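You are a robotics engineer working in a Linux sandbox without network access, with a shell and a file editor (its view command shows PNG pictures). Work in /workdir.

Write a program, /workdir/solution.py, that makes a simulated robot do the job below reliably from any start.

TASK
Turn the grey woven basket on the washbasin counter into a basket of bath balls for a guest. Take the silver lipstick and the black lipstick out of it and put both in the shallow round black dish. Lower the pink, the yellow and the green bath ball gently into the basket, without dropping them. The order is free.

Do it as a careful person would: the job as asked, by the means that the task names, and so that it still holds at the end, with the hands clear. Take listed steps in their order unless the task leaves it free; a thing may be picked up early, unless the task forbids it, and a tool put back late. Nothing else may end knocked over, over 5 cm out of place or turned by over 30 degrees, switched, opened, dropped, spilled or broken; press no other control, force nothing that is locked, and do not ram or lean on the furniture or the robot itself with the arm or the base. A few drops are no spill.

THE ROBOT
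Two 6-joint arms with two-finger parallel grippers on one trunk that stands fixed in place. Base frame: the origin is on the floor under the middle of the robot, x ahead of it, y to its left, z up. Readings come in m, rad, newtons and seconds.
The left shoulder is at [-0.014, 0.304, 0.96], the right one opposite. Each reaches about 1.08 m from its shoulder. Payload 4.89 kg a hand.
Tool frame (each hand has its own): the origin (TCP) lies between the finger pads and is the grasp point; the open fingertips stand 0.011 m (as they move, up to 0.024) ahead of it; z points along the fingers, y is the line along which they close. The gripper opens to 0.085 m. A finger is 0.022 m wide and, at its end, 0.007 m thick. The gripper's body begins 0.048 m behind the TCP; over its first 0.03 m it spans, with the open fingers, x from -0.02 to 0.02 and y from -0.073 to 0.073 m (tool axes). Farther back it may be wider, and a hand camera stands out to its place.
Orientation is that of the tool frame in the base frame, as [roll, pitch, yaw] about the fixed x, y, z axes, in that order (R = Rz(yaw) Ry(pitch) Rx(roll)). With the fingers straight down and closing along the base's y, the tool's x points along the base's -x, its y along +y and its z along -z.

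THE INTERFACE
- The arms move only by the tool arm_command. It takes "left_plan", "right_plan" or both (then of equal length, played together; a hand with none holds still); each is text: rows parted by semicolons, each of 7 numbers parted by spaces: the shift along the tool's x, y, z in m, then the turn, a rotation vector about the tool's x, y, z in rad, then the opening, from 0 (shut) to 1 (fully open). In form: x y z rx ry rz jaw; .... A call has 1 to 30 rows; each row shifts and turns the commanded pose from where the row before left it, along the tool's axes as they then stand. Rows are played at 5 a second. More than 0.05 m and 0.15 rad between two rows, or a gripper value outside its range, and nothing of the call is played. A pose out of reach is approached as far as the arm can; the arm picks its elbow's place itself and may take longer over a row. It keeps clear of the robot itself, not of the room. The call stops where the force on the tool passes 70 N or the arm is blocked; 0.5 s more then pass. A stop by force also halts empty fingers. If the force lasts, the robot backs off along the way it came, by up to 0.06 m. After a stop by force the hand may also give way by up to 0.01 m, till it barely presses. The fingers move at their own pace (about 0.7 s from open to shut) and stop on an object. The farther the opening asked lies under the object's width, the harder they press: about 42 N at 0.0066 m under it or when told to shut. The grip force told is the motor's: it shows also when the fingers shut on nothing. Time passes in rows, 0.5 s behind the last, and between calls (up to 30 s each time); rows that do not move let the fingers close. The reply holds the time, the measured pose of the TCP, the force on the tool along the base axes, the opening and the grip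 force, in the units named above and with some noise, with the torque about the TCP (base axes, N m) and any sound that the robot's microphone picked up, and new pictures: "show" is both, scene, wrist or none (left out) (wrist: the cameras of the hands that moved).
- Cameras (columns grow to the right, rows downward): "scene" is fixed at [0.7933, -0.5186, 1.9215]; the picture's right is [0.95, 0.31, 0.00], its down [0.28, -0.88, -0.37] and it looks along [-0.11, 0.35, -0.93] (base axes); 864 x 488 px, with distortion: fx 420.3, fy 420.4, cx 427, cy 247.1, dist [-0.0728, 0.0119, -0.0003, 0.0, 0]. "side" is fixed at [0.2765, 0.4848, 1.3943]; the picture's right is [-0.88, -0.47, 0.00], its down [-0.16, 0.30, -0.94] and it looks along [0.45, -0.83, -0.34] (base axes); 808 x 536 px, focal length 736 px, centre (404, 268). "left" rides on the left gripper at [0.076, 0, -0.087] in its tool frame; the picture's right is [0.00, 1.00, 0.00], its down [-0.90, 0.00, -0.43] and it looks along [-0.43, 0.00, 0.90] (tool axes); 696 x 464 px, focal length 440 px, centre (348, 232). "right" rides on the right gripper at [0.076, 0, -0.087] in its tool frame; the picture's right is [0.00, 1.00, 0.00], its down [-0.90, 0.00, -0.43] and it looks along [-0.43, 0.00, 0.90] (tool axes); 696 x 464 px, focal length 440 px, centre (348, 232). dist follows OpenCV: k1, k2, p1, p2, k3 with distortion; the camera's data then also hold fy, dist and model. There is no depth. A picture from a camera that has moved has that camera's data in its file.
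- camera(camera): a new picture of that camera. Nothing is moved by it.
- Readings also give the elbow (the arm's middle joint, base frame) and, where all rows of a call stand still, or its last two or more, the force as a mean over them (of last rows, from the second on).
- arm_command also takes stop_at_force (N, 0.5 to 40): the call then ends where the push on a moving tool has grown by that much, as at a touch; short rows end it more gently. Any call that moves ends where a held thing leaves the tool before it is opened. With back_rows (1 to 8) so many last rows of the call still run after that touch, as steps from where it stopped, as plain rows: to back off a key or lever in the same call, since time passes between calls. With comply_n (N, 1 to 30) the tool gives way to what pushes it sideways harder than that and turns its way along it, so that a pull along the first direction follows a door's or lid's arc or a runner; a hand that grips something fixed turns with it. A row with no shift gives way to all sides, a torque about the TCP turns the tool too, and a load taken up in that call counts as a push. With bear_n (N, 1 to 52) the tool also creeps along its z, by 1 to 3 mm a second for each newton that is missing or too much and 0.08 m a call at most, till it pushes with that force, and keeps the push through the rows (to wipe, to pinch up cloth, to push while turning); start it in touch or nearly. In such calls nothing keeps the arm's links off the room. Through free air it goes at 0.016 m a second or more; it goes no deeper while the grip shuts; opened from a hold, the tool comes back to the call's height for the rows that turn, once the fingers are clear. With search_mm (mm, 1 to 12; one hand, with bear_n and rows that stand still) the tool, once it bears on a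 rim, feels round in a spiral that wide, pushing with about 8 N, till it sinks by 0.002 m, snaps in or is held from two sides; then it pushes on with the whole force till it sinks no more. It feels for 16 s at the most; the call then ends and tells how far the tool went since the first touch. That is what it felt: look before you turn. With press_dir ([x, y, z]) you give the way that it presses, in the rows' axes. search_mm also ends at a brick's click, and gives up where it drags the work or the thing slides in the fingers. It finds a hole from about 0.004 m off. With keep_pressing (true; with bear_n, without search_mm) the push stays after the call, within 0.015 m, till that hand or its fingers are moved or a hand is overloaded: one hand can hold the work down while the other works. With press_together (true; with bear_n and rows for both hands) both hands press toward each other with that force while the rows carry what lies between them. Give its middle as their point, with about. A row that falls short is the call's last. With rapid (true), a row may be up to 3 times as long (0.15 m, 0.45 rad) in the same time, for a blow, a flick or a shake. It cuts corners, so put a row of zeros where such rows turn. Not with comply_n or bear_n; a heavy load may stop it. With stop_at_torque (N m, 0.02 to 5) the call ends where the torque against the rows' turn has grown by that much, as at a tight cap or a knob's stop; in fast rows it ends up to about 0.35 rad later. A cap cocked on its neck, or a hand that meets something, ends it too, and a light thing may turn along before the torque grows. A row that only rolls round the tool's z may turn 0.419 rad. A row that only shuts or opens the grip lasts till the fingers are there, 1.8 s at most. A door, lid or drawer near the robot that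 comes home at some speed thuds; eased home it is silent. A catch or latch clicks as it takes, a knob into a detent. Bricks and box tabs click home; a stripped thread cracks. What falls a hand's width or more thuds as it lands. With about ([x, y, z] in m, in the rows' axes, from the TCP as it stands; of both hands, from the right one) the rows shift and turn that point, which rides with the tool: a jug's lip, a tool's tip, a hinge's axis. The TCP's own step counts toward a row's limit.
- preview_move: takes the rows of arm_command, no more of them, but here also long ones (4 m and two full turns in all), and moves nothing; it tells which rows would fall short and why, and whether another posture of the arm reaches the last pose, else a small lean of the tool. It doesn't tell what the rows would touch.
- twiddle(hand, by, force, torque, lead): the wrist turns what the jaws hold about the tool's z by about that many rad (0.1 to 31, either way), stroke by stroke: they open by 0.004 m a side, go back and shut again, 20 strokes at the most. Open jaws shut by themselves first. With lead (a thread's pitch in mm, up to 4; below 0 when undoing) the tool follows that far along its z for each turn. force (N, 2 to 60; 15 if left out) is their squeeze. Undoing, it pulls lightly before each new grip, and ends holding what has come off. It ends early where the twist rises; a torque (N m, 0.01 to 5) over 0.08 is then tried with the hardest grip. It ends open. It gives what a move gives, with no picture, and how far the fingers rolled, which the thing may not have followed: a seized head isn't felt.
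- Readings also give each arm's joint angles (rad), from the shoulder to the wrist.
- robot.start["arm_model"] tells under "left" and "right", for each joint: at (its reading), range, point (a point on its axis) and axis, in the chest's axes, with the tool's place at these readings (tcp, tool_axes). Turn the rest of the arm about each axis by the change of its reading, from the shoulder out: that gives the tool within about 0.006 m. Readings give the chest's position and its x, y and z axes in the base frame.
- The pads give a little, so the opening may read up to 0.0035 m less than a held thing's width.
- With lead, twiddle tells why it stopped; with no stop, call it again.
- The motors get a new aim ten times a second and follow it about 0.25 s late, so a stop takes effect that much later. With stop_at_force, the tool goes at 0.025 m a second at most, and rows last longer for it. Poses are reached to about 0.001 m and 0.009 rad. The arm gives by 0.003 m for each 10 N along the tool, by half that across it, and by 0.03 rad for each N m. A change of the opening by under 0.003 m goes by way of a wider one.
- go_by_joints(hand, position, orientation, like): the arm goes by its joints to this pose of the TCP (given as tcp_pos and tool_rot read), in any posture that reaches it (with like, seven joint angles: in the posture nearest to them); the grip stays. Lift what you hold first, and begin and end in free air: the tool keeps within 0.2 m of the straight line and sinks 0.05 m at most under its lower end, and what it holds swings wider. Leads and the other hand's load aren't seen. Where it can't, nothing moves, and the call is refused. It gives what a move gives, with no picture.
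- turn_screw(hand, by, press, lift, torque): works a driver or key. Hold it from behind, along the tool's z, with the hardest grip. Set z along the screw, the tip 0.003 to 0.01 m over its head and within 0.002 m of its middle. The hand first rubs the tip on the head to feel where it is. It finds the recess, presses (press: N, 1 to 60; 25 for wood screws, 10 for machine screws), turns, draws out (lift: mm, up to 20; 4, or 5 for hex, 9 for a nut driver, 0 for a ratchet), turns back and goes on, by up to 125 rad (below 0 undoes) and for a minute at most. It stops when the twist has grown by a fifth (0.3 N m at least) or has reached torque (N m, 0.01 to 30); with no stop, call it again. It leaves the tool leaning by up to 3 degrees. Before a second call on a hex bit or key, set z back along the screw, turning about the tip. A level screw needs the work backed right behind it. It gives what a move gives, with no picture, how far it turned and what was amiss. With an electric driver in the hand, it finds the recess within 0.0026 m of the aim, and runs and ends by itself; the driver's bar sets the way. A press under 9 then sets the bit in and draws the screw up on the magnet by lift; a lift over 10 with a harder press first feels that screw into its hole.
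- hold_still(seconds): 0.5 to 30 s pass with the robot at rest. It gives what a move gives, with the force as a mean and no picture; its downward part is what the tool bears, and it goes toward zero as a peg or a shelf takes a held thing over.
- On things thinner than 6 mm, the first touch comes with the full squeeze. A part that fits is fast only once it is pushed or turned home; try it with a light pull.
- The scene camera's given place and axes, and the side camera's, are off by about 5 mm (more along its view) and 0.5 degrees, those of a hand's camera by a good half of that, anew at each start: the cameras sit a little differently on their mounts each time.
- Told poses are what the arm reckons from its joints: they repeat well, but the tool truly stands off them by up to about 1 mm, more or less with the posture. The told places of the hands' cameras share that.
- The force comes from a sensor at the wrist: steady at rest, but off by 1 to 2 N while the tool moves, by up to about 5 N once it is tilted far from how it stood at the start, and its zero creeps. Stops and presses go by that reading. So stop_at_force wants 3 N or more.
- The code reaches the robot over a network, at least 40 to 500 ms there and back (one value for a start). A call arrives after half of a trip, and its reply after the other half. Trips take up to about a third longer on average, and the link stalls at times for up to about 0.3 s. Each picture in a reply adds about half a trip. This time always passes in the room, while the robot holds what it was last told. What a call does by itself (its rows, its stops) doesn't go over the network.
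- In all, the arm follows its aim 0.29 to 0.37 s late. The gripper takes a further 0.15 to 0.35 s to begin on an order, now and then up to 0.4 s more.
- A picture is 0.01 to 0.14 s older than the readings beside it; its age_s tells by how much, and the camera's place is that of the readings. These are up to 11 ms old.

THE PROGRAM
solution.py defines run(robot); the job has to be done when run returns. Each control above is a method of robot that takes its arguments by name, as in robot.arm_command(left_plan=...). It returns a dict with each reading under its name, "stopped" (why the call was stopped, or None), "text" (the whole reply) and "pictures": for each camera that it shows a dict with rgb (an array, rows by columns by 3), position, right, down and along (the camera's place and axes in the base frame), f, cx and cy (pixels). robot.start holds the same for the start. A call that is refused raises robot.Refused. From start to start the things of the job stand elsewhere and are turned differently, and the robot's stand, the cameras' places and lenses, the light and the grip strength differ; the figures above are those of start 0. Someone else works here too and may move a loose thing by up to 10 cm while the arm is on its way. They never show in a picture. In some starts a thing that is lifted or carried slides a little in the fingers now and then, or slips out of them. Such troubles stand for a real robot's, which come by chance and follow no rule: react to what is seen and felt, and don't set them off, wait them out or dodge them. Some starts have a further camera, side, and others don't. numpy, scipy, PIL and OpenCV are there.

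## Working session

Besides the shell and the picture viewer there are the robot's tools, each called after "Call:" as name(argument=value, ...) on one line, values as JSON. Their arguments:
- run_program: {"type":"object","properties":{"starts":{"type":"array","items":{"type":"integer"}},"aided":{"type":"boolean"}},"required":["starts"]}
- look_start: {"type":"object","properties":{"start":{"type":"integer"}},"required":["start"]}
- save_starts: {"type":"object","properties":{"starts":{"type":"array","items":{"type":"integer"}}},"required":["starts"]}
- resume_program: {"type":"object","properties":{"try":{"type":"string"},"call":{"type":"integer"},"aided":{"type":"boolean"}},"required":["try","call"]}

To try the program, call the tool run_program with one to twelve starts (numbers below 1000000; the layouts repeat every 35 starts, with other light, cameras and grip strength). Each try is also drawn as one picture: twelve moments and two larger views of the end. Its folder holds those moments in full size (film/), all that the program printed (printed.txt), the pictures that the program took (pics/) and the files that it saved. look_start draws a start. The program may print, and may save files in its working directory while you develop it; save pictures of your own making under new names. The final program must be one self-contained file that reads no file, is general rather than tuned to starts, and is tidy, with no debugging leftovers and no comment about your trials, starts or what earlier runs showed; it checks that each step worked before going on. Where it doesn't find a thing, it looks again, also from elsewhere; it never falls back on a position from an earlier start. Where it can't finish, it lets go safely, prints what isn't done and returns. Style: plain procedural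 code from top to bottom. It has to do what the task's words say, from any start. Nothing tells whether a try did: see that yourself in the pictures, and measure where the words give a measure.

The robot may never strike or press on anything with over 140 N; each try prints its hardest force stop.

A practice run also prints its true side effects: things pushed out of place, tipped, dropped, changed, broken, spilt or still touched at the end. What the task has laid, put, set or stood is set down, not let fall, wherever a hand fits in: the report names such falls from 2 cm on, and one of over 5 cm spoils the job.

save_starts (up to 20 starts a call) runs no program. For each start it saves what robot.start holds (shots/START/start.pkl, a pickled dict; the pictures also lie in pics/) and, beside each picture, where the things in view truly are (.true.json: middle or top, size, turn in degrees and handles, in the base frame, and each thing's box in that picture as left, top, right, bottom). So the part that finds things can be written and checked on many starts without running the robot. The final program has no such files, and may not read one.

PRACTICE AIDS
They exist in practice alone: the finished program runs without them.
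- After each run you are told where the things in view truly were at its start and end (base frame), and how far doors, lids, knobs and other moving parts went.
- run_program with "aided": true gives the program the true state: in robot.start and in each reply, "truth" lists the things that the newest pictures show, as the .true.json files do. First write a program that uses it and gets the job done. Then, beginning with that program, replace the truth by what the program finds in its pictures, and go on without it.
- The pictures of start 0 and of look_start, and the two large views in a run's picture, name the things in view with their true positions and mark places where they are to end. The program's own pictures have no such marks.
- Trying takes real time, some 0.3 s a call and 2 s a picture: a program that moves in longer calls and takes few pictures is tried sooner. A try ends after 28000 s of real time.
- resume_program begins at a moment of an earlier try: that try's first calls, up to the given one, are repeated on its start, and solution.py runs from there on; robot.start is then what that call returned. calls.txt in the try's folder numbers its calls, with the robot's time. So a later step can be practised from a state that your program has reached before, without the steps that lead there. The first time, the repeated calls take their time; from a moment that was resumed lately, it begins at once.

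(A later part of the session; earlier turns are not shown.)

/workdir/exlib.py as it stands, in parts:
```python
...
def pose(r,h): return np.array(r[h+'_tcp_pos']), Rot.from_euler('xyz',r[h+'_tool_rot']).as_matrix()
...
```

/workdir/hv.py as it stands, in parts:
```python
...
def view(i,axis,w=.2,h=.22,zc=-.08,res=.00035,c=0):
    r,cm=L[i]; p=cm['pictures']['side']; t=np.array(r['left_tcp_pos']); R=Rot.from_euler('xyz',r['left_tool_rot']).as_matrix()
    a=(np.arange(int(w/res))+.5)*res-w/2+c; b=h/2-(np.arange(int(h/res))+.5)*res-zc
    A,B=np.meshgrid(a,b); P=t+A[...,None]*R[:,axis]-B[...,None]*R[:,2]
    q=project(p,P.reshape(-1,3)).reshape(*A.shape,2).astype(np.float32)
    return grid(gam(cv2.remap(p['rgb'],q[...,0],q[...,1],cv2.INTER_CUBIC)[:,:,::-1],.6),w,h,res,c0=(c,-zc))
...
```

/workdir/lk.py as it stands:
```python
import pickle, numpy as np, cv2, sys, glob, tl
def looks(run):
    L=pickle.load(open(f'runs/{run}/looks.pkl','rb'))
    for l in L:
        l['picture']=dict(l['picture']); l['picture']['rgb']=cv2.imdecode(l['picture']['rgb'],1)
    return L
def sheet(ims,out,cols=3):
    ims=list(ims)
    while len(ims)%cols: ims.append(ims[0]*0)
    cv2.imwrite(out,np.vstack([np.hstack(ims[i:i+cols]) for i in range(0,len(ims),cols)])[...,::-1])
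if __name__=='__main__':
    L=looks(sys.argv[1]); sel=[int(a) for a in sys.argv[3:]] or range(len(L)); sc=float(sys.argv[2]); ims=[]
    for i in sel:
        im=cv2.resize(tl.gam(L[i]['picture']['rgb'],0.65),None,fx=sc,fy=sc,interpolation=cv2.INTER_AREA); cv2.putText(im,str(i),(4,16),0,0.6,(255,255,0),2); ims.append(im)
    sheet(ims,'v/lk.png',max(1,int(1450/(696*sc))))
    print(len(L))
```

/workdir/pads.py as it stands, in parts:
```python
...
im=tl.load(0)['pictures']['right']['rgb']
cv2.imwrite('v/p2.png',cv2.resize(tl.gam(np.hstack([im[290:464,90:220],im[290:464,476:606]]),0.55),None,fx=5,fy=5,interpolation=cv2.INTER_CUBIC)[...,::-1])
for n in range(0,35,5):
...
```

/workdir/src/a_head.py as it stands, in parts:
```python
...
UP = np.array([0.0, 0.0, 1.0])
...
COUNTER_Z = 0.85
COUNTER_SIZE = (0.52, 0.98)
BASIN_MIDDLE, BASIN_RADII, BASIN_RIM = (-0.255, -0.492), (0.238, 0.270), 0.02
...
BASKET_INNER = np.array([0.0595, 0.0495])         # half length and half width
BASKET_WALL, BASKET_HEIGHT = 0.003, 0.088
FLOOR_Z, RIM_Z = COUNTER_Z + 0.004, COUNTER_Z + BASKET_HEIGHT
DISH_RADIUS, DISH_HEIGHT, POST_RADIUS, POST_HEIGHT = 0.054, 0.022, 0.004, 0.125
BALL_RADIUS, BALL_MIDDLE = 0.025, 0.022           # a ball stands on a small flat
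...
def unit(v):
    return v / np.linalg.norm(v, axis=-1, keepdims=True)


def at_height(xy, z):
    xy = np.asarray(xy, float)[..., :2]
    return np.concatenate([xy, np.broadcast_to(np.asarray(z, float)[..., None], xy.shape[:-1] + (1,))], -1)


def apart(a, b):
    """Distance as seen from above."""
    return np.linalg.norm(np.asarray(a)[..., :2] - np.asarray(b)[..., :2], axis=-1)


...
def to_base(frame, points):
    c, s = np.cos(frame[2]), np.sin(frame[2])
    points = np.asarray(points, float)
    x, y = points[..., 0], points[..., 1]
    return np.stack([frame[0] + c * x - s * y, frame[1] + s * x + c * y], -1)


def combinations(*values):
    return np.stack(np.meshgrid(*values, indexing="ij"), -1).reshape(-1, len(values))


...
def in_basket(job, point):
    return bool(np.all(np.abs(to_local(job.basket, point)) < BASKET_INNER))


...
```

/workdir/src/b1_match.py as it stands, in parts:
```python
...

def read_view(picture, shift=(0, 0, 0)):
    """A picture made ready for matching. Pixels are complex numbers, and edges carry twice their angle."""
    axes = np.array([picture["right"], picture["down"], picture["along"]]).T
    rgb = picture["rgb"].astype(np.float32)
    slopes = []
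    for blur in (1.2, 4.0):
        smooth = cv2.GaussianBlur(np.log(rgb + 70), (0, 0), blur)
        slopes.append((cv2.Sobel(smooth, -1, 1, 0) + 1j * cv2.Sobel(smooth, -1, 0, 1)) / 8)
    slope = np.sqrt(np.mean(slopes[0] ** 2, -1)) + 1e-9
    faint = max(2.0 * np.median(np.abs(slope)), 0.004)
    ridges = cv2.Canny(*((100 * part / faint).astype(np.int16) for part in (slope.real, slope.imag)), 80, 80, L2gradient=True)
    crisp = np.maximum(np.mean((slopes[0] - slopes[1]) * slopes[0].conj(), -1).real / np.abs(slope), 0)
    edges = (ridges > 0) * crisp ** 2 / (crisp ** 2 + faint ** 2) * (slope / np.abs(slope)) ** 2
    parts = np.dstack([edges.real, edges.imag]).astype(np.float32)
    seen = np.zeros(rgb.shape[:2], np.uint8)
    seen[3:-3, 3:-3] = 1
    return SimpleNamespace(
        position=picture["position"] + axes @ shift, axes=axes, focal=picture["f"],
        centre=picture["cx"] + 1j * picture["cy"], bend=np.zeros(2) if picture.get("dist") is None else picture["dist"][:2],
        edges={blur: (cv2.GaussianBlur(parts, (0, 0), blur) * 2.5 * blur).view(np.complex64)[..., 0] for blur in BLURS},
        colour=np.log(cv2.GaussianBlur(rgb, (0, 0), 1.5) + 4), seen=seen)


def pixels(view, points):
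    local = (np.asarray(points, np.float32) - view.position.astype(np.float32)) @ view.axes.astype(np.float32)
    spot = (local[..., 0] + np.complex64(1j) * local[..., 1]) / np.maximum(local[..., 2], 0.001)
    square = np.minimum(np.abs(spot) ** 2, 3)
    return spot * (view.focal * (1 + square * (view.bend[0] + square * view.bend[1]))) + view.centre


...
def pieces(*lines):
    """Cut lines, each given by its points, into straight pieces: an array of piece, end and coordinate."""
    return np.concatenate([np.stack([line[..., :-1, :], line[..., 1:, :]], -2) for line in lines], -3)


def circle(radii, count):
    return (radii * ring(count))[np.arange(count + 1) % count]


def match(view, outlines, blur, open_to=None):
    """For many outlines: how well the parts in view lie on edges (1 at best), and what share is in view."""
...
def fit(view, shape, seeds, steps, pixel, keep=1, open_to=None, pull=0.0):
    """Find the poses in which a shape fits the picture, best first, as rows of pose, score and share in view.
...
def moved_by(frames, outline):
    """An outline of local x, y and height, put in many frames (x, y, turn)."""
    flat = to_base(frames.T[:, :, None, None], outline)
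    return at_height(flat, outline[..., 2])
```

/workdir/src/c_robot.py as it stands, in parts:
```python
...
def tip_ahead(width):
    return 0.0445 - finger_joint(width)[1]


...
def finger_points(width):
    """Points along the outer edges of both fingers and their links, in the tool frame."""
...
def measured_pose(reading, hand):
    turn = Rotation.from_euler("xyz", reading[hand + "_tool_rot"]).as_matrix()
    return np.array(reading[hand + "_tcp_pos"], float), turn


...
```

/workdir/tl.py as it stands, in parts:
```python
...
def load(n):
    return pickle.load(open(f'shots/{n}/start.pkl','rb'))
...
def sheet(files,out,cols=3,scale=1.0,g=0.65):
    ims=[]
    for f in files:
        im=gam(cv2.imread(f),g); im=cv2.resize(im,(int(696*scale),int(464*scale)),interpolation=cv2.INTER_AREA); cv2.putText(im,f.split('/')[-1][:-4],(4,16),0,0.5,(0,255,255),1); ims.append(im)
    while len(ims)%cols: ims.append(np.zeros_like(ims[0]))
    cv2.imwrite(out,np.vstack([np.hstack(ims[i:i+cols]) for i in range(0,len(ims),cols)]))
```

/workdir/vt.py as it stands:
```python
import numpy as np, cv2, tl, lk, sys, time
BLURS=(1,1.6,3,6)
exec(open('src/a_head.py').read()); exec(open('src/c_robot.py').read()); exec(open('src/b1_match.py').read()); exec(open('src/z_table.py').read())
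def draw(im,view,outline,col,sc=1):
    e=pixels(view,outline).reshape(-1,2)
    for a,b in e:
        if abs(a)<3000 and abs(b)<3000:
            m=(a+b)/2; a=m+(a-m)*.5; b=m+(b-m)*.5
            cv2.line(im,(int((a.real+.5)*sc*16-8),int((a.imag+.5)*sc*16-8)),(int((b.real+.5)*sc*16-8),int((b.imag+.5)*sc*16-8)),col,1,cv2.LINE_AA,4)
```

View /workdir/v/p.png

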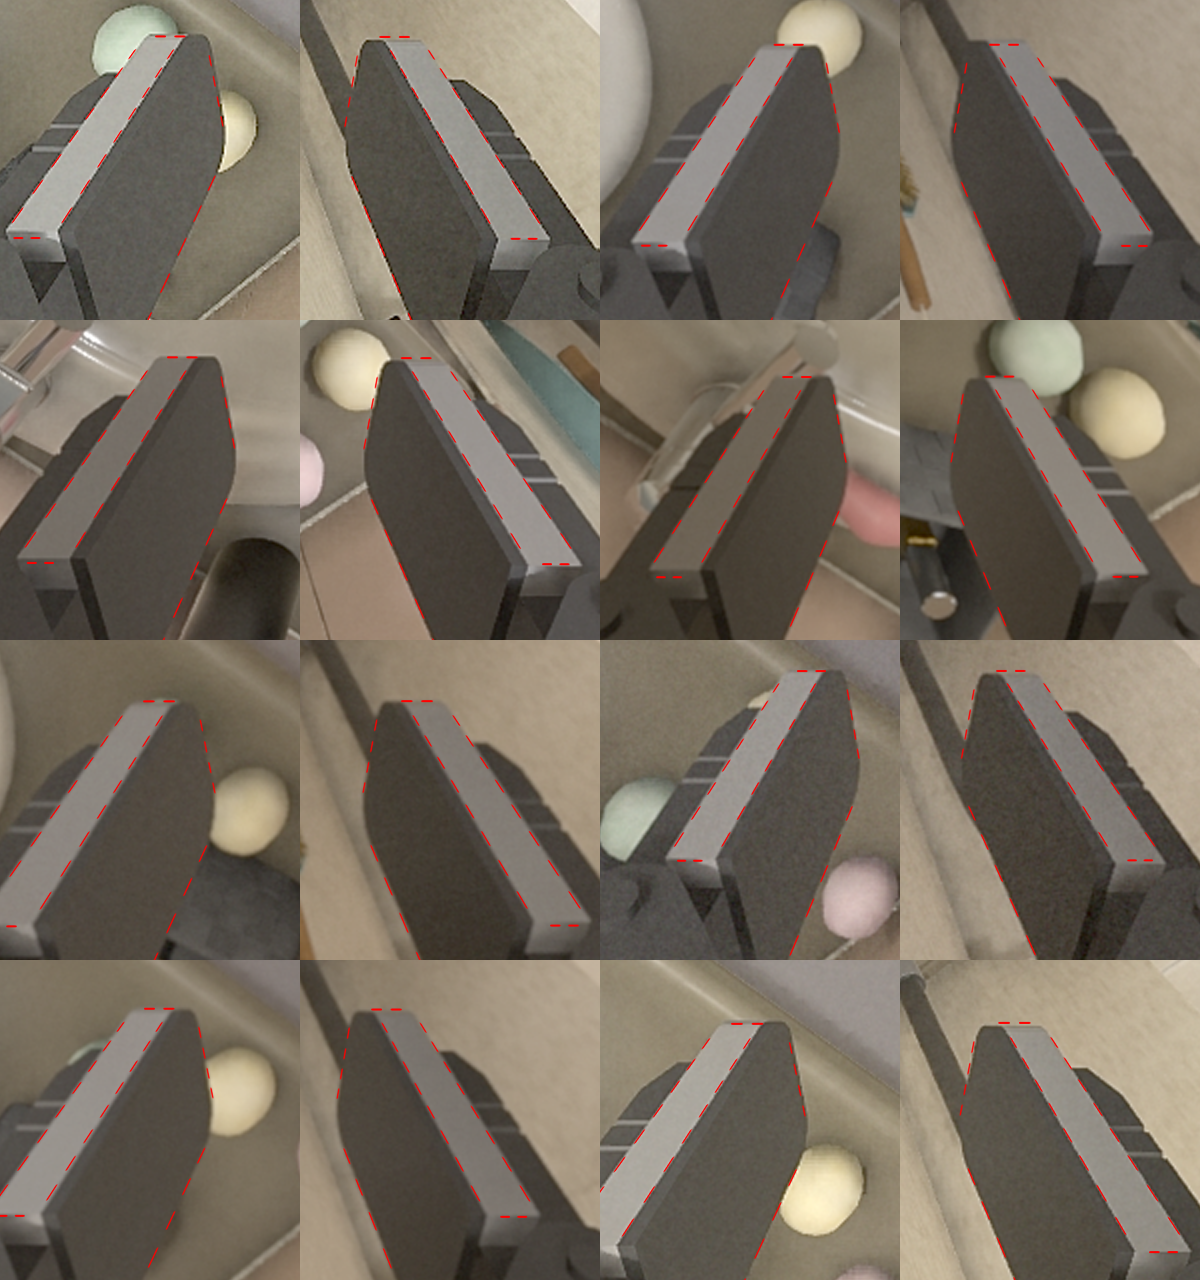

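```bash
cd /workdir
python3 - <<'EOF'
import re
s=open('src/b1_match.py').read()
s=s.replace('''def read_view(picture, shift=(0, 0, 0)):
    """A picture made ready for matching. Pixels are complex numbers, and edges carry twice their angle."""
    axes = np.array([picture["right"], picture["down"], picture["along"]]).T
''','''def read_view(picture, mounting=(0, 0, 0, 0)):
    """A picture made ready for matching. Pixels are complex numbers, and edges carry twice their angle."""
    axes = Rotation.from_euler("z", mounting[2]).as_matrix() @ [picture["right"], picture["down"], picture["along"]]
''')
s=s.replace('''position=picture["position"] + axes @ shift, axes=axes, focal''','''position=picture["position"] - np.delete(mounting, 2) @ axes, axes=axes.T, focal''')
open('src/b1_match.py','w').write(s)
EOF
cat > src/b2_shapes.py <<'EOF'


# ---------------------------------------------------------------- outlines

def pad_outline():
    """The light strip and the far edges of both finger pads of the open hand, in the tool frame."""
    lines = [((0.011, 0.0441, -0.026), (0.011, 0.0441, 0.005), 9), ((0.011, 0.049, -0.026), (0.011, 0.049, 0.005), 9),
             ((0.007, 0.0426, 0.011), (-0.007, 0.0426, 0.011), 5), ((-0.011, 0.0426, 0.007), (-0.011, 0.0426, -0.027), 7)]
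    lines += 3 * [((0.011, 0.044, z), (0.011, 0.048, z), 3) for z in (-0.0268, 0.0074)]
    return pieces(*(np.linspace(*line) * (1, side, 1) for line in lines for side in (1, -1)))


def counter_outline():
    """The basin and the four edges of the counter, about the basin's middle."""
    corners = np.array([(0, 0), (0, 1), (1, 1), (1, 0), (0, 0)]) * -np.array(COUNTER_SIZE) - BASIN_MIDDLE
    edges = [at_height(np.linspace(a, b, int(apart(a, b) / 0.025)), COUNTER_Z) for a, b in zip(corners, corners[1:])]
    return pieces(*2 * [at_height(circle(np.array(BASIN_RADII), 64), COUNTER_Z + 0.008)], *edges)


def basket_outline(count):
    """The inner and the outer edge of the rim, without the rounded corners."""
    lines = []
    for half in (BASKET_INNER, BASKET_INNER + BASKET_WALL):
        corners = np.array([(1, 1), (1, -1), (-1, -1), (-1, 1), (1, 1)]) * half
        lines += [np.linspace(0.95 * a + 0.05 * b, 0.05 * a + 0.95 * b, count + 1) for a, b in zip(corners, corners[1:])]
    return pieces(*at_height(lines, RIM_Z))


def dish_outline():
    return pieces(at_height(circle(DISH_RADIUS, 48), COUNTER_Z + DISH_HEIGHT))


def discs(centres, axes, radii, count):
    """Circles about many centres, each square to its axis."""
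    first = unit(np.cross(axes, (0.6, 0.8, 0.01)))
    spokes = circle(1, count)
    return centres[:, None] + np.reshape(radii, (-1, 1, 1)) * (spokes @ np.stack([first, np.cross(axes, first)], 1))


def ball_outlines(view, centres, radius=BALL_RADIUS):
    sight = centres - view.position
    share = np.minimum(radius ** 2 / np.sum(sight ** 2, -1), 0.9)
    return pieces(discs(centres - share[:, None] * sight, unit(sight), radius * np.sqrt(1 - share), 32))


def rod_sides(view, starts, ends, radius, count):
    aside = radius * unit(np.cross(ends - starts, ends - view.position))
    return [np.linspace(starts + side * aside, ends + side * aside, count + 1, axis=1) for side in (1, -1)]


def stick_outlines(view, sticks):
    """The top and the sides of the caps of many lipsticks, each given by its bottom and its top."""
    tops, axes = sticks[:, 1], unit(sticks[:, 1] - sticks[:, 0])
    return pieces(discs(tops, axes, CAP_RADIUS, 20), *rod_sides(view, tops - CAP_LENGTH * axes, tops, CAP_RADIUS, 8))
EOF
cat >> vt.py <<'EOF'
CAP_RADIUS,CAP_LENGTH=0.0102,0.044
exec(open('src/b2_shapes.py').read())
import pickle,glob,os
def calibrate(start,hand):
    place,turn=measured_pose(start,hand); view=read_view(start['pictures'][hand])
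    outline=(place+pad_outline()@turn.T-view.position)@view.axes
    view.position,view.axes=np.zeros(3),np.eye(3)
    shifts=np.arange(-8,9)*0.0012
    best=fit(view,lambda poses: moved_by(poses,outline)+poses[:,3,None,None,None]*UP,combinations(shifts,shifts,[0],shifts),[.0012,.0012,.01,.0012],4,keep=6)[0]
    return best
def mask_hand(view,place,turn,width,spheres=()):
    pts=finger_points(round(width,4))
    for side in (1,-1):
        own=np.vstack([pts[pts[:,1]*side>0],[(x,side*width/2,z) for x in (-.011,.011) for z in (tip_ahead(width),-.035)]])
        q=pixels(view,place+own@turn.T); hull=cv2.convexHull(np.int32(np.c_[q.real,q.imag]))
        cv2.fillConvexPoly(view.seen,hull,0); cv2.polylines(view.seen,[hull],True,0,9)
    if len(spheres):
        q=pixels(view,ball_outlines(view,place+spheres[:,:3]@turn.T,spheres[0,3]+.002)).ravel()
        cv2.fillConvexPoly(view.seen,cv2.convexHull(np.int32(np.c_[q.real,q.imag])),0)
RUNS=[d.split('/')[1] for d in sorted(glob.glob('runs/0*/looks.pkl'))]
def views(run,cal=True):
    S=pickle.load(open(f'runs/{run}/start.pkl','rb')); M={}
    for i,l in enumerate(lk.looks(run)):
        h=l['camera']
        if h not in M: M[h]=calibrate(S,h).pose if cal else np.zeros(4)
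        v=read_view(l['picture'],M[h]); st=SimpleNamespace(**pickle.loads(l['state'])); place,turn=measured_pose(l['reading'],h)
        mask_hand(v,place,turn,l['reading'][h+'_opening'],st.load.spheres if st.load else ())
        yield i,l,v,st,place,turn
EOF
cat > t_geo.py <<'EOF'
from vt import *
cal=int(sys.argv[1]); E={k:[] for k in('basket','ball','stick','dish')}
for run in RUNS:
    S=pickle.load(open(f'runs/{run}/start.pkl','rb')); c=calibrate(S,'right'); print(run,(c.pose*[1e3,1e3,57.3,1e3]).round(2),round(c.score,2))
    for i,l,v,st,place,turn in views(run,cal):
        T=l['truth']; dist=v.position[2]-0.9
        for t in tl.get(T,'woven basket'):
            p=np.array([*t['centre'][:2],np.radians(t['yaw'])]); o=basket_outline(10)
            r=fit(v,lambda q:moved_by(q,o),p,[.002,.002,.02],.002*440/(dist-.04))[0]
            if r.share>.5: E['basket'].append([*((np.r_[r.pose[:2]-p[:2],0]@turn)[:2]*1e3),(r.pose[2]-p[2])*57.3,r.score,dist,r.share])
        for t in tl.get(T,'bath fizzer'):
            p=np.array(t['centre'])-[0,0,.002]
            if np.linalg.norm(p-place)<.04 or in_basket(st,p): continue
            r=fit(v,lambda q:ball_outlines(v,q),p,[.002,.002,0],.002*440/dist)[0]
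            if r.share>.7: E['ball'].append([*((np.r_[r.pose[:2]-p[:2],0]@turn)[:2]*1e3),0,r.score,dist,r.share])
        for t in tl.get(T,'lipstick'):
            p=np.array(t['centre'])
            if p[2]>.895: continue
            r=fit(v,lambda q:stick_outlines(v,q[:,None]+[[0,0,-.0335],[0,0,.0385]]),p,[.002,.002,0],.002*440/dist)[0]
            if r.share>.7: E['stick'].append([*((np.r_[r.pose[:2]-p[:2],0]@turn)[:2]*1e3),0,r.score,dist,r.share])
        for t in tl.get(T,'ring dish'):
            p=np.r_[to_base([*t['centre'][:2],np.radians(t['yaw'])],(-.0035,.0007)),0]; o=dish_outline()
            r=fit(v,lambda q:moved_by(q,o),p,[.002,.002,0],.002*440/dist)[0]
            if r.share>.5: E['dish'].append([*((np.r_[r.pose[:2]-p[:2],0]@turn)[:2]*1e3),0,r.score,dist,r.share])
np.set_printoptions(precision=2,suppress=True,linewidth=150)
for k,e in E.items():
    e=np.array(e)
    for name,s in (('near',e[:,4]<.2),('mid',(e[:,4]>=.2)&(e[:,4]<.3)),('far',e[:,4]>=.3)):
        if s.any(): print(k,name,s.sum(),'mean',e[s,:3].mean(0),'sd',e[s,:3].std(0),'max',abs(e[s,:3]).max(0),'score',np.percentile(e[s,3],[0,5,25,50,100]))
EOF
export OMP_NUM_THREADS=1; (python3 t_geo.py 0 | grep -v ^0 > /tmp/g0.txt &  python3 t_geo.py 1; wait; cat /tmp/g0.txt)
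```

```text
009_start0 [-2.1  -0.6   0.14  2.25] 0.8
009_start1 [-0.15 -1.95  0.43  4.05] 0.82
009_start2 [ 0.    1.05 -0.5   2.7 ] 0.72
009_start5 [0.15 3.   0.36 6.3 ] 0.75
009_start6 [ 0.3   0.   -0.07 -2.85] 0.77
009_start9 [ 4.8 -0.6  0.   0.3] 0.74
010_start10 [ 2.55 -1.8   0.14  1.05] 0.85
010_start12 [-0.15  1.65  0.07  0.  ] 0.78
010_start13 [ 0.3  -3.6  -0.36 -6.3 ] 0.79
010_start21 [-1.35  1.2  -0.29  1.5 ] 0.83
010_start23 [-0.45  0.15  0.07  2.55] 0.8
010_start3 [ 1.5  -0.75  0.07 -5.25] 0.83
010_start31 [-3.   -2.1  -0.14 -1.8 ] 0.81
010_start7 [ 0.6  -1.65  0.36  0.9 ] 0.83
basket near 112 mean [ 0.46  0.25 -0.05] sd [1.71 1.33 0.61] max [10.17  4.16  2.72] score [0.31 0.34 0.42 0.47 0.65]
basket mid 83 mean [0.43 0.18 0.13] sd [1.14 1.49 0.69] max [3.42 4.55 2.79] score [0.35 0.39 0.45 0.5  0.73]
basket far 45 mean [ 0.75 -0.4  -0.06] sd [1.48 1.49 0.93] max [4.42 3.67 2.01] score [0.48 0.52 0.58 0.62 0.7 ]
ball near 118 mean [ 0.67 -0.15  0.  ] sd [1.44 1.64 0.  ] max [3.92 5.27 0.  ] score [0.05 0.41 0.51 0.6  0.87]
ball mid 45 mean [0.34 0.26 0.  ] sd [1.41 1.78 0.  ] max [4.45 4.56 0.  ] score [0.43 0.47 0.51 0.58 0.86]
ball far 55 mean [ 0.9  -0.48  0.  ] sd [1.66 1.48 0.  ] max [4.62 5.01 0.  ] score [0.5  0.58 0.65 0.69 0.86]
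stick near 135 mean [-0.35  0.34  0.  ] sd [1.23 1.14 0.  ] max [3.97 5.24 0.  ] score [0.44 0.54 0.63 0.7  0.88]
stick mid 66 mean [-0.35  0.19  0.  ] sd [1.15 1.25 0.  ] max [2.83 2.78 0.  ] score [0.47 0.55 0.65 0.7  0.87]
stick far 58 mean [ 0.15 -0.3   0.  ] sd [1.43 1.55 0.  ] max [3.85 5.17 0.  ] score [0.41 0.48 0.66 0.75 0.87]
dish near 106 mean [-2.01 -1.81  0.  ] sd [2.56 2.27 0.  ] max [8.   8.14 0.  ] score [0.04 0.23 0.53 0.61 0.79]
dish mid 41 mean [-1.98 -0.14  0.  ] sd [2.72 2.04 0.  ] max [6.39 5.28 0.  ] score [0.33 0.44 0.58 0.65 0.81]
dish far 25 mean [-0.5  -0.89  0.  ] sd [2.07 2.56 0.  ] max [4.82 4.93 0.  ] score [0.52 0.62 0.66 0.7  0.74]
basket near 112 mean [ 0.93  0.62 -0.13] sd [2.76 2.38 0.49] max [7.99 7.88 1.5 ] score [0.29 0.31 0.41 0.49 0.71]
basket mid 84 mean [0.54 0.19 0.14] sd [2.31 2.77 0.62] max [5.62 7.55 2.58] score [0.31 0.37 0.46 0.54 0.78]
basket far 45 mean [ 1.36  0.26 -0.24] sd [2.76 2.18 0.46] max [5.83 6.75 1.72] score [0.51 0.52 0.58 0.62 0.76]
ball near 124 mean [ 0.81 -0.07  0.  ] sd [3.13 2.87 0.  ] max [8.08 7.83 0.  ] score [0.03 0.4  0.48 0.6  0.85]
ball mid 43 mean [ 0.53 -0.02  0.  ] sd [2.47 3.26 0.  ] max [5.43 8.08 0.  ] score [0.38 0.41 0.48 0.52 0.78]
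ball far 55 mean [ 1.82 -0.85  0.  ] sd [2.76 2.92 0.  ] max [6.12 5.7  0.  ] score [0.5  0.56 0.64 0.67 0.86]
stick near 133 mean [-0.09  0.52  0.  ] sd [2.46 2.71 0.  ] max [6.68 6.75 0.  ] score [0.13 0.5  0.63 0.68 0.85]
stick mid 68 mean [0.19 0.65 0.  ] sd [2.57 2.71 0.  ] max [6.34 7.08 0.  ] score [0.12 0.5  0.62 0.68 0.86]
stick far 59 mean [0.66 0.61 0.  ] sd [2.65 2.47 0.  ] max [5.88 7.97 0.  ] score [0.2  0.44 0.65 0.74 0.87]
dish near 105 mean [-1.72 -1.25  0.  ] sd [3.12 3.04 0.  ] max [8.04 7.46 0.  ] score [0.07 0.24 0.46 0.57 0.76]
dish mid 46 mean [-0.97  0.47  0.  ] sd [3.16 3.02 0.  ] max [6.48 6.9  0.  ] score [0.34 0.42 0.57 0.63 0.76]
dish far 27 mean [1.09 0.62 0.  ] sd [3.06 3.26 0.  ] max [5.26 9.02 0.  ] score [0.56 0.59 0.67 0.69 0.75]
```

```bash
cd /workdir; cat > t_geo2.py <<'EOF'
from vt import *
np.set_printoptions(precision=2,suppress=True,linewidth=170)
W=[];ims=[];dims=[]
prof={k:[] for k in ('bx','by','dish','ball','cap')}
for run in RUNS[::1]:
    rel=[]
    for i,l,v,st,place,turn in views(run):
        T=l['truth']; dist=v.position[2]-0.9; rel.append((np.array(l['picture']['position'])-place)@turn)
        for t in tl.get(T,'woven basket'):
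            p=np.array([*t['centre'][:2],np.radians(t['yaw'])]); o=basket_outline(10)
            r=fit(v,lambda q:moved_by(q,o),p,[.002,.002,.02],.002*440/(dist-.04))[0]
            if r.share>.5:
                im=tl.gam(l['picture']['rgb'],.6).copy(); draw(im,v,moved_by(r.pose[None],o),(255,0,0)); draw(im,v,moved_by(p[None],o[:40]),(0,255,0))
                cv2.putText(im,'%s %d'%(run,i),(4,16),0,.5,(255,255,0),1)
                W.append((apart(r.pose,p)+abs(r.pose[2]-p[2])*.06,im[:380]))
        for t in tl.get(T,'ring dish'):
            p=np.r_[to_base([*t['centre'][:2],np.radians(t['yaw'])],(-.0035,.0007)),0]; o=dish_outline()
            r=fit(v,lambda q:moved_by(q,o),p,[.002,.002,0],.002*440/dist)[0]
            if r.share>.6:
                im=tl.gam(l['picture']['rgb'],.5).copy(); draw(im,v,moved_by(r.pose[None],o),(255,0,0)); draw(im,v,moved_by(p[None],o),(0,255,0))
                dims.append(im[:380])
    print(run,np.mean(rel,0)*1e3,np.std(rel,0)*1e3)
W.sort(key=lambda w:-w[0]); lk.sheet([w[1] for w in W[:8]],'v/p.png',2); lk.sheet(dims[3::len(dims)//8][:8],'v/p2.png',2)
EOF
export OMP_NUM_THREADS=1; python3 t_geo2.py
```

```text
009_start0 [ 76.12  -0.31 -87.06] [0.28 0.5  0.39]
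009_start1 [ 75.93   0.22 -87.09] [0.53 0.45 0.37]
009_start2 [ 76.02  -0.13 -87.24] [0.53 0.43 0.39]
009_start5 [ 76.12  -0.26 -87.16] [0.52 0.62 0.34]
009_start6 [ 76.24   0.32 -87.16] [0.52 0.5  0.3 ]
009_start9 [ 75.91  -0.29 -87.2 ] [0.53 0.53 0.31]
010_start10 [ 76.44   0.16 -86.94] [0.45 0.38 0.3 ]
010_start12 [ 76.51  -0.24 -86.99] [0.31 0.41 0.36]
010_start13 [ 76.37  -0.04 -86.99] [0.44 0.42 0.3 ]
010_start21 [ 76.03   0.16 -87.15] [0.53 0.58 0.31]
010_start23 [ 76.52   0.13 -86.89] [0.42 0.44 0.49]
010_start3 [ 76.17  -0.07 -87.1 ] [0.4  0.39 0.36]
010_start31 [ 76.6    0.24 -86.96] [0.58 0.42 0.32]
010_start7 [ 76.85   0.09 -87.32] [0.38 0.5  0.28]
```

View /workdir/v/p.png

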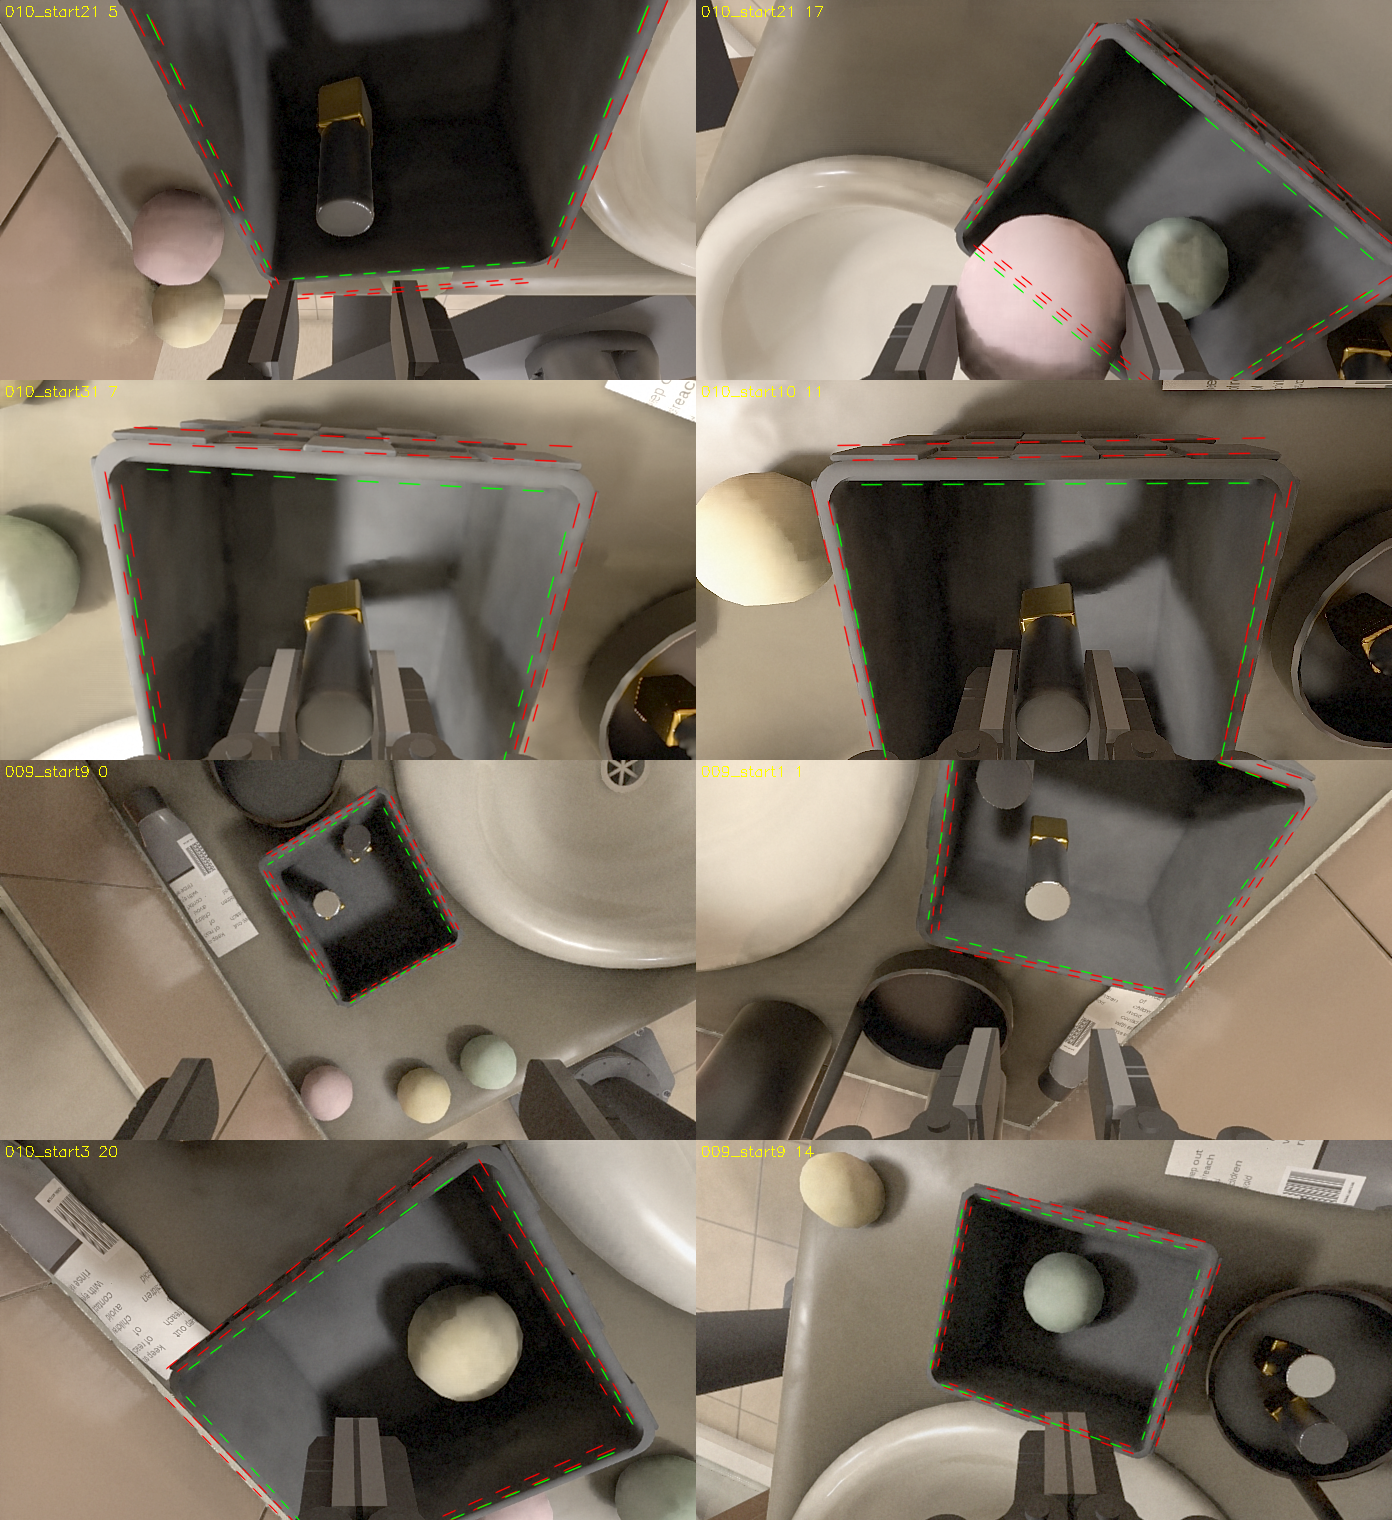

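View /workdir/v/p2.png

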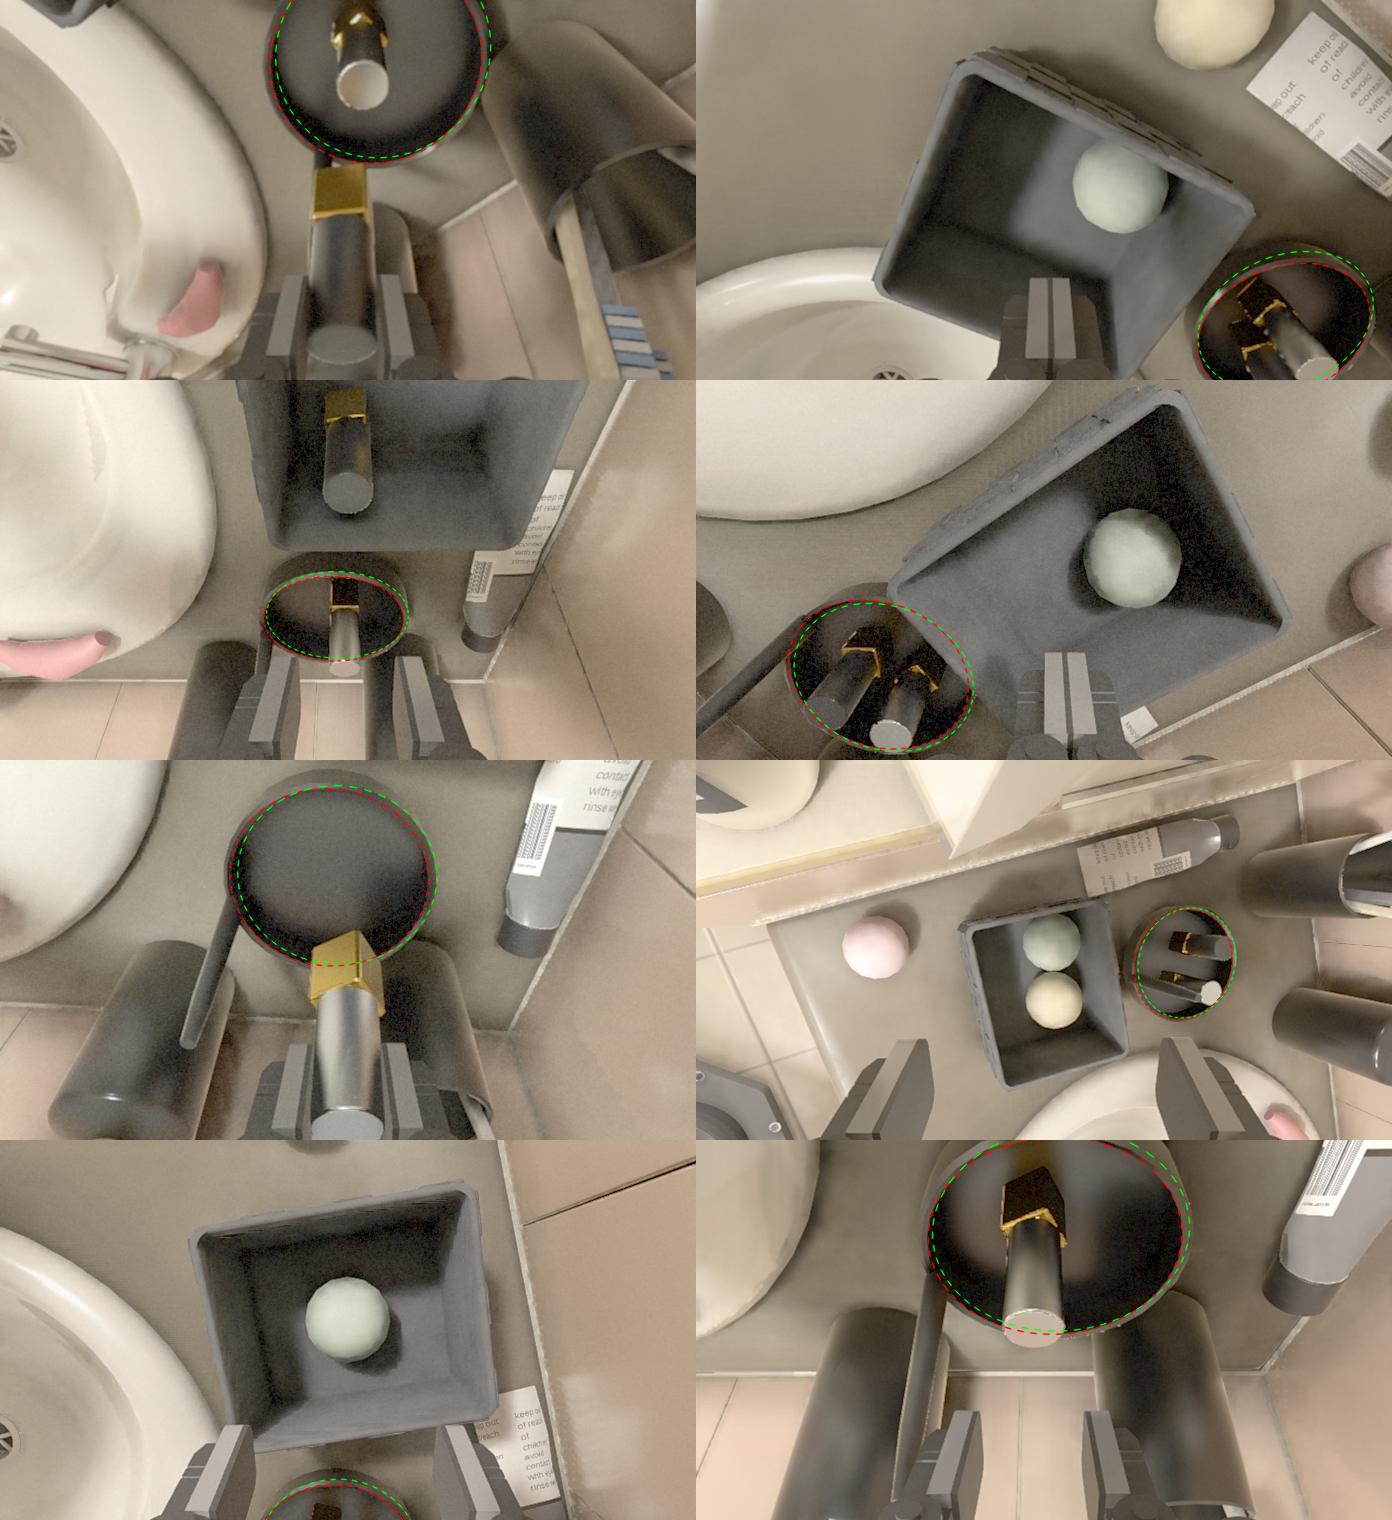

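```bash
cd /workdir; cat > t_geo3.py <<'EOF'
from vt import *
np.set_printoptions(precision=2,suppress=True,linewidth=170)
D=[]
for run in RUNS:
    for i,l,v,st,place,turn in views(run):
        for t in tl.get(l['truth'],'woven basket'):
            p=np.array([*t['centre'][:2],np.radians(t['yaw'])])
            if match(v,moved_by(p[None],basket_outline(10)),1)[1][0]>.45:
                v.colour=None; v.edges={k:e for k,e in v.edges.items()}; D.append((run,i,v,p,turn))
    if len(D)>150: break
def shape(v,q,g,other):
    lines=[]; half=BASKET_INNER+g[:2]
    c=np.array([(1, 1), (-1, 1), (-1, -1), (1, -1), (1, 1)])*half
    e=moved_by(q,pieces(*at_height([np.linspace(.94*a+.06*b,.06*a+.94*b,13) for a,b in zip(c,c[1:])],RIM_Z+g[3])))
    out=unit(np.cross(e[...,1,:]-e[...,0,:],UP)); far=np.sum((v.position-e[...,0,:])*out,-1)<0
    a=e+(g[2]*far[...,None]*out)[...,None,:]
    if other==0: return a
    if other==1: return np.concatenate([a,e[:,::2]],1)
    if other==2: return np.concatenate([a,e],1)
def ev(g,other,pull=0.002,seeds=combinations([-.003,0,.003],[-.003,0,.003],[0])):
    E=[]
    for run,i,v,p,turn in D:
        px=440/(v.position[2]-RIM_Z)
        r=fit(v,lambda q:shape(v,q,g,other),p+seeds,[.001,.001,.015],.001*px,keep=9,pull=pull)[0]
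        E.append([*((np.r_[r.pose[:2]-p[:2],0]@turn)[:2]*1e3),(r.pose[2]-p[2])*57.3,r.score,*r.pose])
    E=np.array(E); print(g*1e3,other,'mean',E[:,:3].mean(0),'sd',E[:,:3].std(0),'max',abs(E[:,:3]).max(0),'score',np.percentile(E[:,3],[0,5,25,50,100]),flush=True); return E
g=np.array([0,0,.003,0]); other=int(sys.argv[1])
for it in range(3):
    E=ev(g,other)
    for k in (2,0,1,3,2):
        t=np.linspace(-1,1,11)*1e-3; c=[np.mean([match(d[2],shape(d[2],e[None,4:],g+np.eye(4)[k]*x,other),1.6)[0] for d,e in zip(D,E)]) for x in t]; g=g+np.eye(4)[k]*t[np.argmax(c)]
EOF
export OMP_NUM_THREADS=1; (python3 t_geo3.py 0 > /tmp/g0.txt &  python3 t_geo3.py 2; wait; cat /tmp/g0.txt); free -g
```

```text
[0. 0. 3. 0.] 2 mean [0.3  0.36 0.01] sd [1.15 1.57 0.62] max [3.83 7.   2.47] score [0.38 0.44 0.52 0.57 0.79]
[0.  0.  3.4 0. ] 2 mean [ 0.42  0.16 -0.  ] sd [1.1  1.24 0.5 ] max [3.89 4.31 2.36] score [0.39 0.45 0.54 0.59 0.79]
[0.  0.  3.8 0. ] 2 mean [ 0.36  0.15 -0.03] sd [1.23 1.18 0.46] max [6.13 3.5  1.4 ] score [0.38 0.47 0.56 0.61 0.81]
[0. 0. 3. 0.] 0 mean [ 0.09  0.28 -0.05] sd [1.41 2.15 0.53] max [6.12 5.13 1.5 ] score [0.47 0.55 0.61 0.69 0.89]
[0. 0. 3. 0.] 0 mean [ 0.09  0.28 -0.05] sd [1.41 2.15 0.53] max [6.12 5.13 1.5 ] score [0.47 0.55 0.61 0.69 0.89]
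[0. 0. 3. 0.] 0 mean [ 0.09  0.28 -0.05] sd [1.41 2.15 0.53] max [6.12 5.13 1.5 ] score [0.47 0.55 0.61 0.69 0.89]
               total        used        free      shared  buff/cache   available
Mem:               3           0           3           0           0           3
Swap:              0           0           0
```

```bash
cd /workdir; cat > t_geo4.py <<'EOF'
exec(open('t_geo3.py').read().split("g=np.array([0,0,.003,0])")[0])
g=np.array([0,0,.004,0])
E=ev(g,2)
# edge-evidence profile across the rim, by how obliquely the side is seen
offs=np.arange(-4,9.1,.5)*1e-3; P={}
for d,e in zip(D,E):
    v=d[2]; c=np.array([(1, 1), (-1, 1), (-1, -1), (1, -1), (1, 1)])*BASKET_INNER
    for a,b in zip(c,c[1:]):
        l=moved_by(e[None,4:],pieces(at_height(np.linspace(.9*a+.1*b,.1*a+.9*b,13),RIM_Z)))[0]
        out=unit(np.cross(l[0,1]-l[0,0],UP)); s=v.position-l[6,0]; ob=np.degrees(np.arctan2(s@out,s[2]))
        sc,sh=match(v,l[None]+offs[:,None,None,None]*out,1)
        if sh.min()>.6 and s[2]<.22: P.setdefault(int(np.floor(ob/12))*12,[]).append(sc)
print('   ',(offs*1e3))
for k in sorted(P): print(k,len(P[k]),(np.mean(P[k],0)*100).astype(int))
for w in (.0035,.0045): ev(np.array([0,0,w,0]),2)
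for z in (-.001,.001): ev(np.array([0,0,.004,z]),2)
ev(g,2,pull=0.0)
EOF
export OMP_NUM_THREADS=1; python3 t_geo4.py
```

```text
[0. 0. 4. 0.] 2 mean [ 0.39  0.12 -0.01] sd [1.21 1.37 0.5 ] max [6.13 4.54 1.5 ] score [0.36 0.47 0.55 0.62 0.81]
    [-4.  -3.5 -3.  -2.5 -2.  -1.5 -1.  -0.5  0.   0.5  1.   1.5  2.   2.5  3.   3.5  4.   4.5  5.   5.5  6.   6.5  7.   7.5  8.   8.5  9. ]
-72 1 [ 0  0  7  7 16 16 17 16  9  7  7  5 10 26 41 57 78 83 72 64 36 25  6  5 -2 -6 -8]
-60 2 [ 0 -2 -2 -2 -1 -1  0  3 14 32 43 33 22 21 42 52 39 12  2  1  1  5  4  3  0 -1 -1]
-48 24 [ 0  1  1  1  1  2  3  7 14 20 22 18 15 18 27 41 45 34 20 13  7  5  6  5  5  5  5]
-36 47 [ 1  1  1  1  1  2  6 15 28 33 29 20 15 18 29 40 45 37 23 11  5  3  3  3  3  2  2]
-24 80 [ 2  3  3  4  3  3  6 22 44 38 21 10  6 10 25 37 41 29 17 10  6  3  2  2  1  1  1]
-12 89 [ 6  6  7  8  9  9 11 25 45 35 16  7  4  8 22 37 45 37 26 19 11  5  2  2  2  2  2]
0 74 [ 2  2  3  3  3  2  6 40 80 46  9  2  2  6 16 35 44 33 34 36 29 23 19 17 13 10 10]
12 11 [ 0  0 -1  0  0  1  6 34 69 36  7  1  2  4 16 30 28 18 18 25 21  7  1  0  3  7 12]
36 2 [ 4  3  3  1  1  1  9 35 76 51 32 10  2  2  5 13 23 27 29 15 15 14 12  4 -1 -2 -3]
[0.  0.  3.5 0. ] 2 mean [ 0.44  0.13 -0.01] sd [1.2  1.19 0.48] max [6.13 3.31 1.4 ] score [0.39 0.45 0.54 0.6  0.8 ]
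[0.  0.  4.5 0. ] 2 mean [ 0.37  0.13 -0.02] sd [1.23 1.4  0.44] max [6.13 4.37 1.29] score [0.35 0.45 0.54 0.6  0.77]
[ 0.  0.  4. -1.] 2 mean [ 0.31  0.24 -0.02] sd [1.27 1.27 0.47] max [6.   3.62 1.4 ] score [0.37 0.45 0.53 0.59 0.79]
[0. 0. 4. 1.] 2 mean [ 0.49  0.13 -0.04] sd [1.21 1.17 0.48] max [6.13 4.19 1.29] score [0.35 0.47 0.56 0.63 0.82]
[0. 0. 4. 0.] 2 mean [ 0.36  0.15 -0.03] sd [1.25 1.35 0.5 ] max [6.13 4.54 1.5 ] score [0.35 0.47 0.55 0.62 0.8 ]
```

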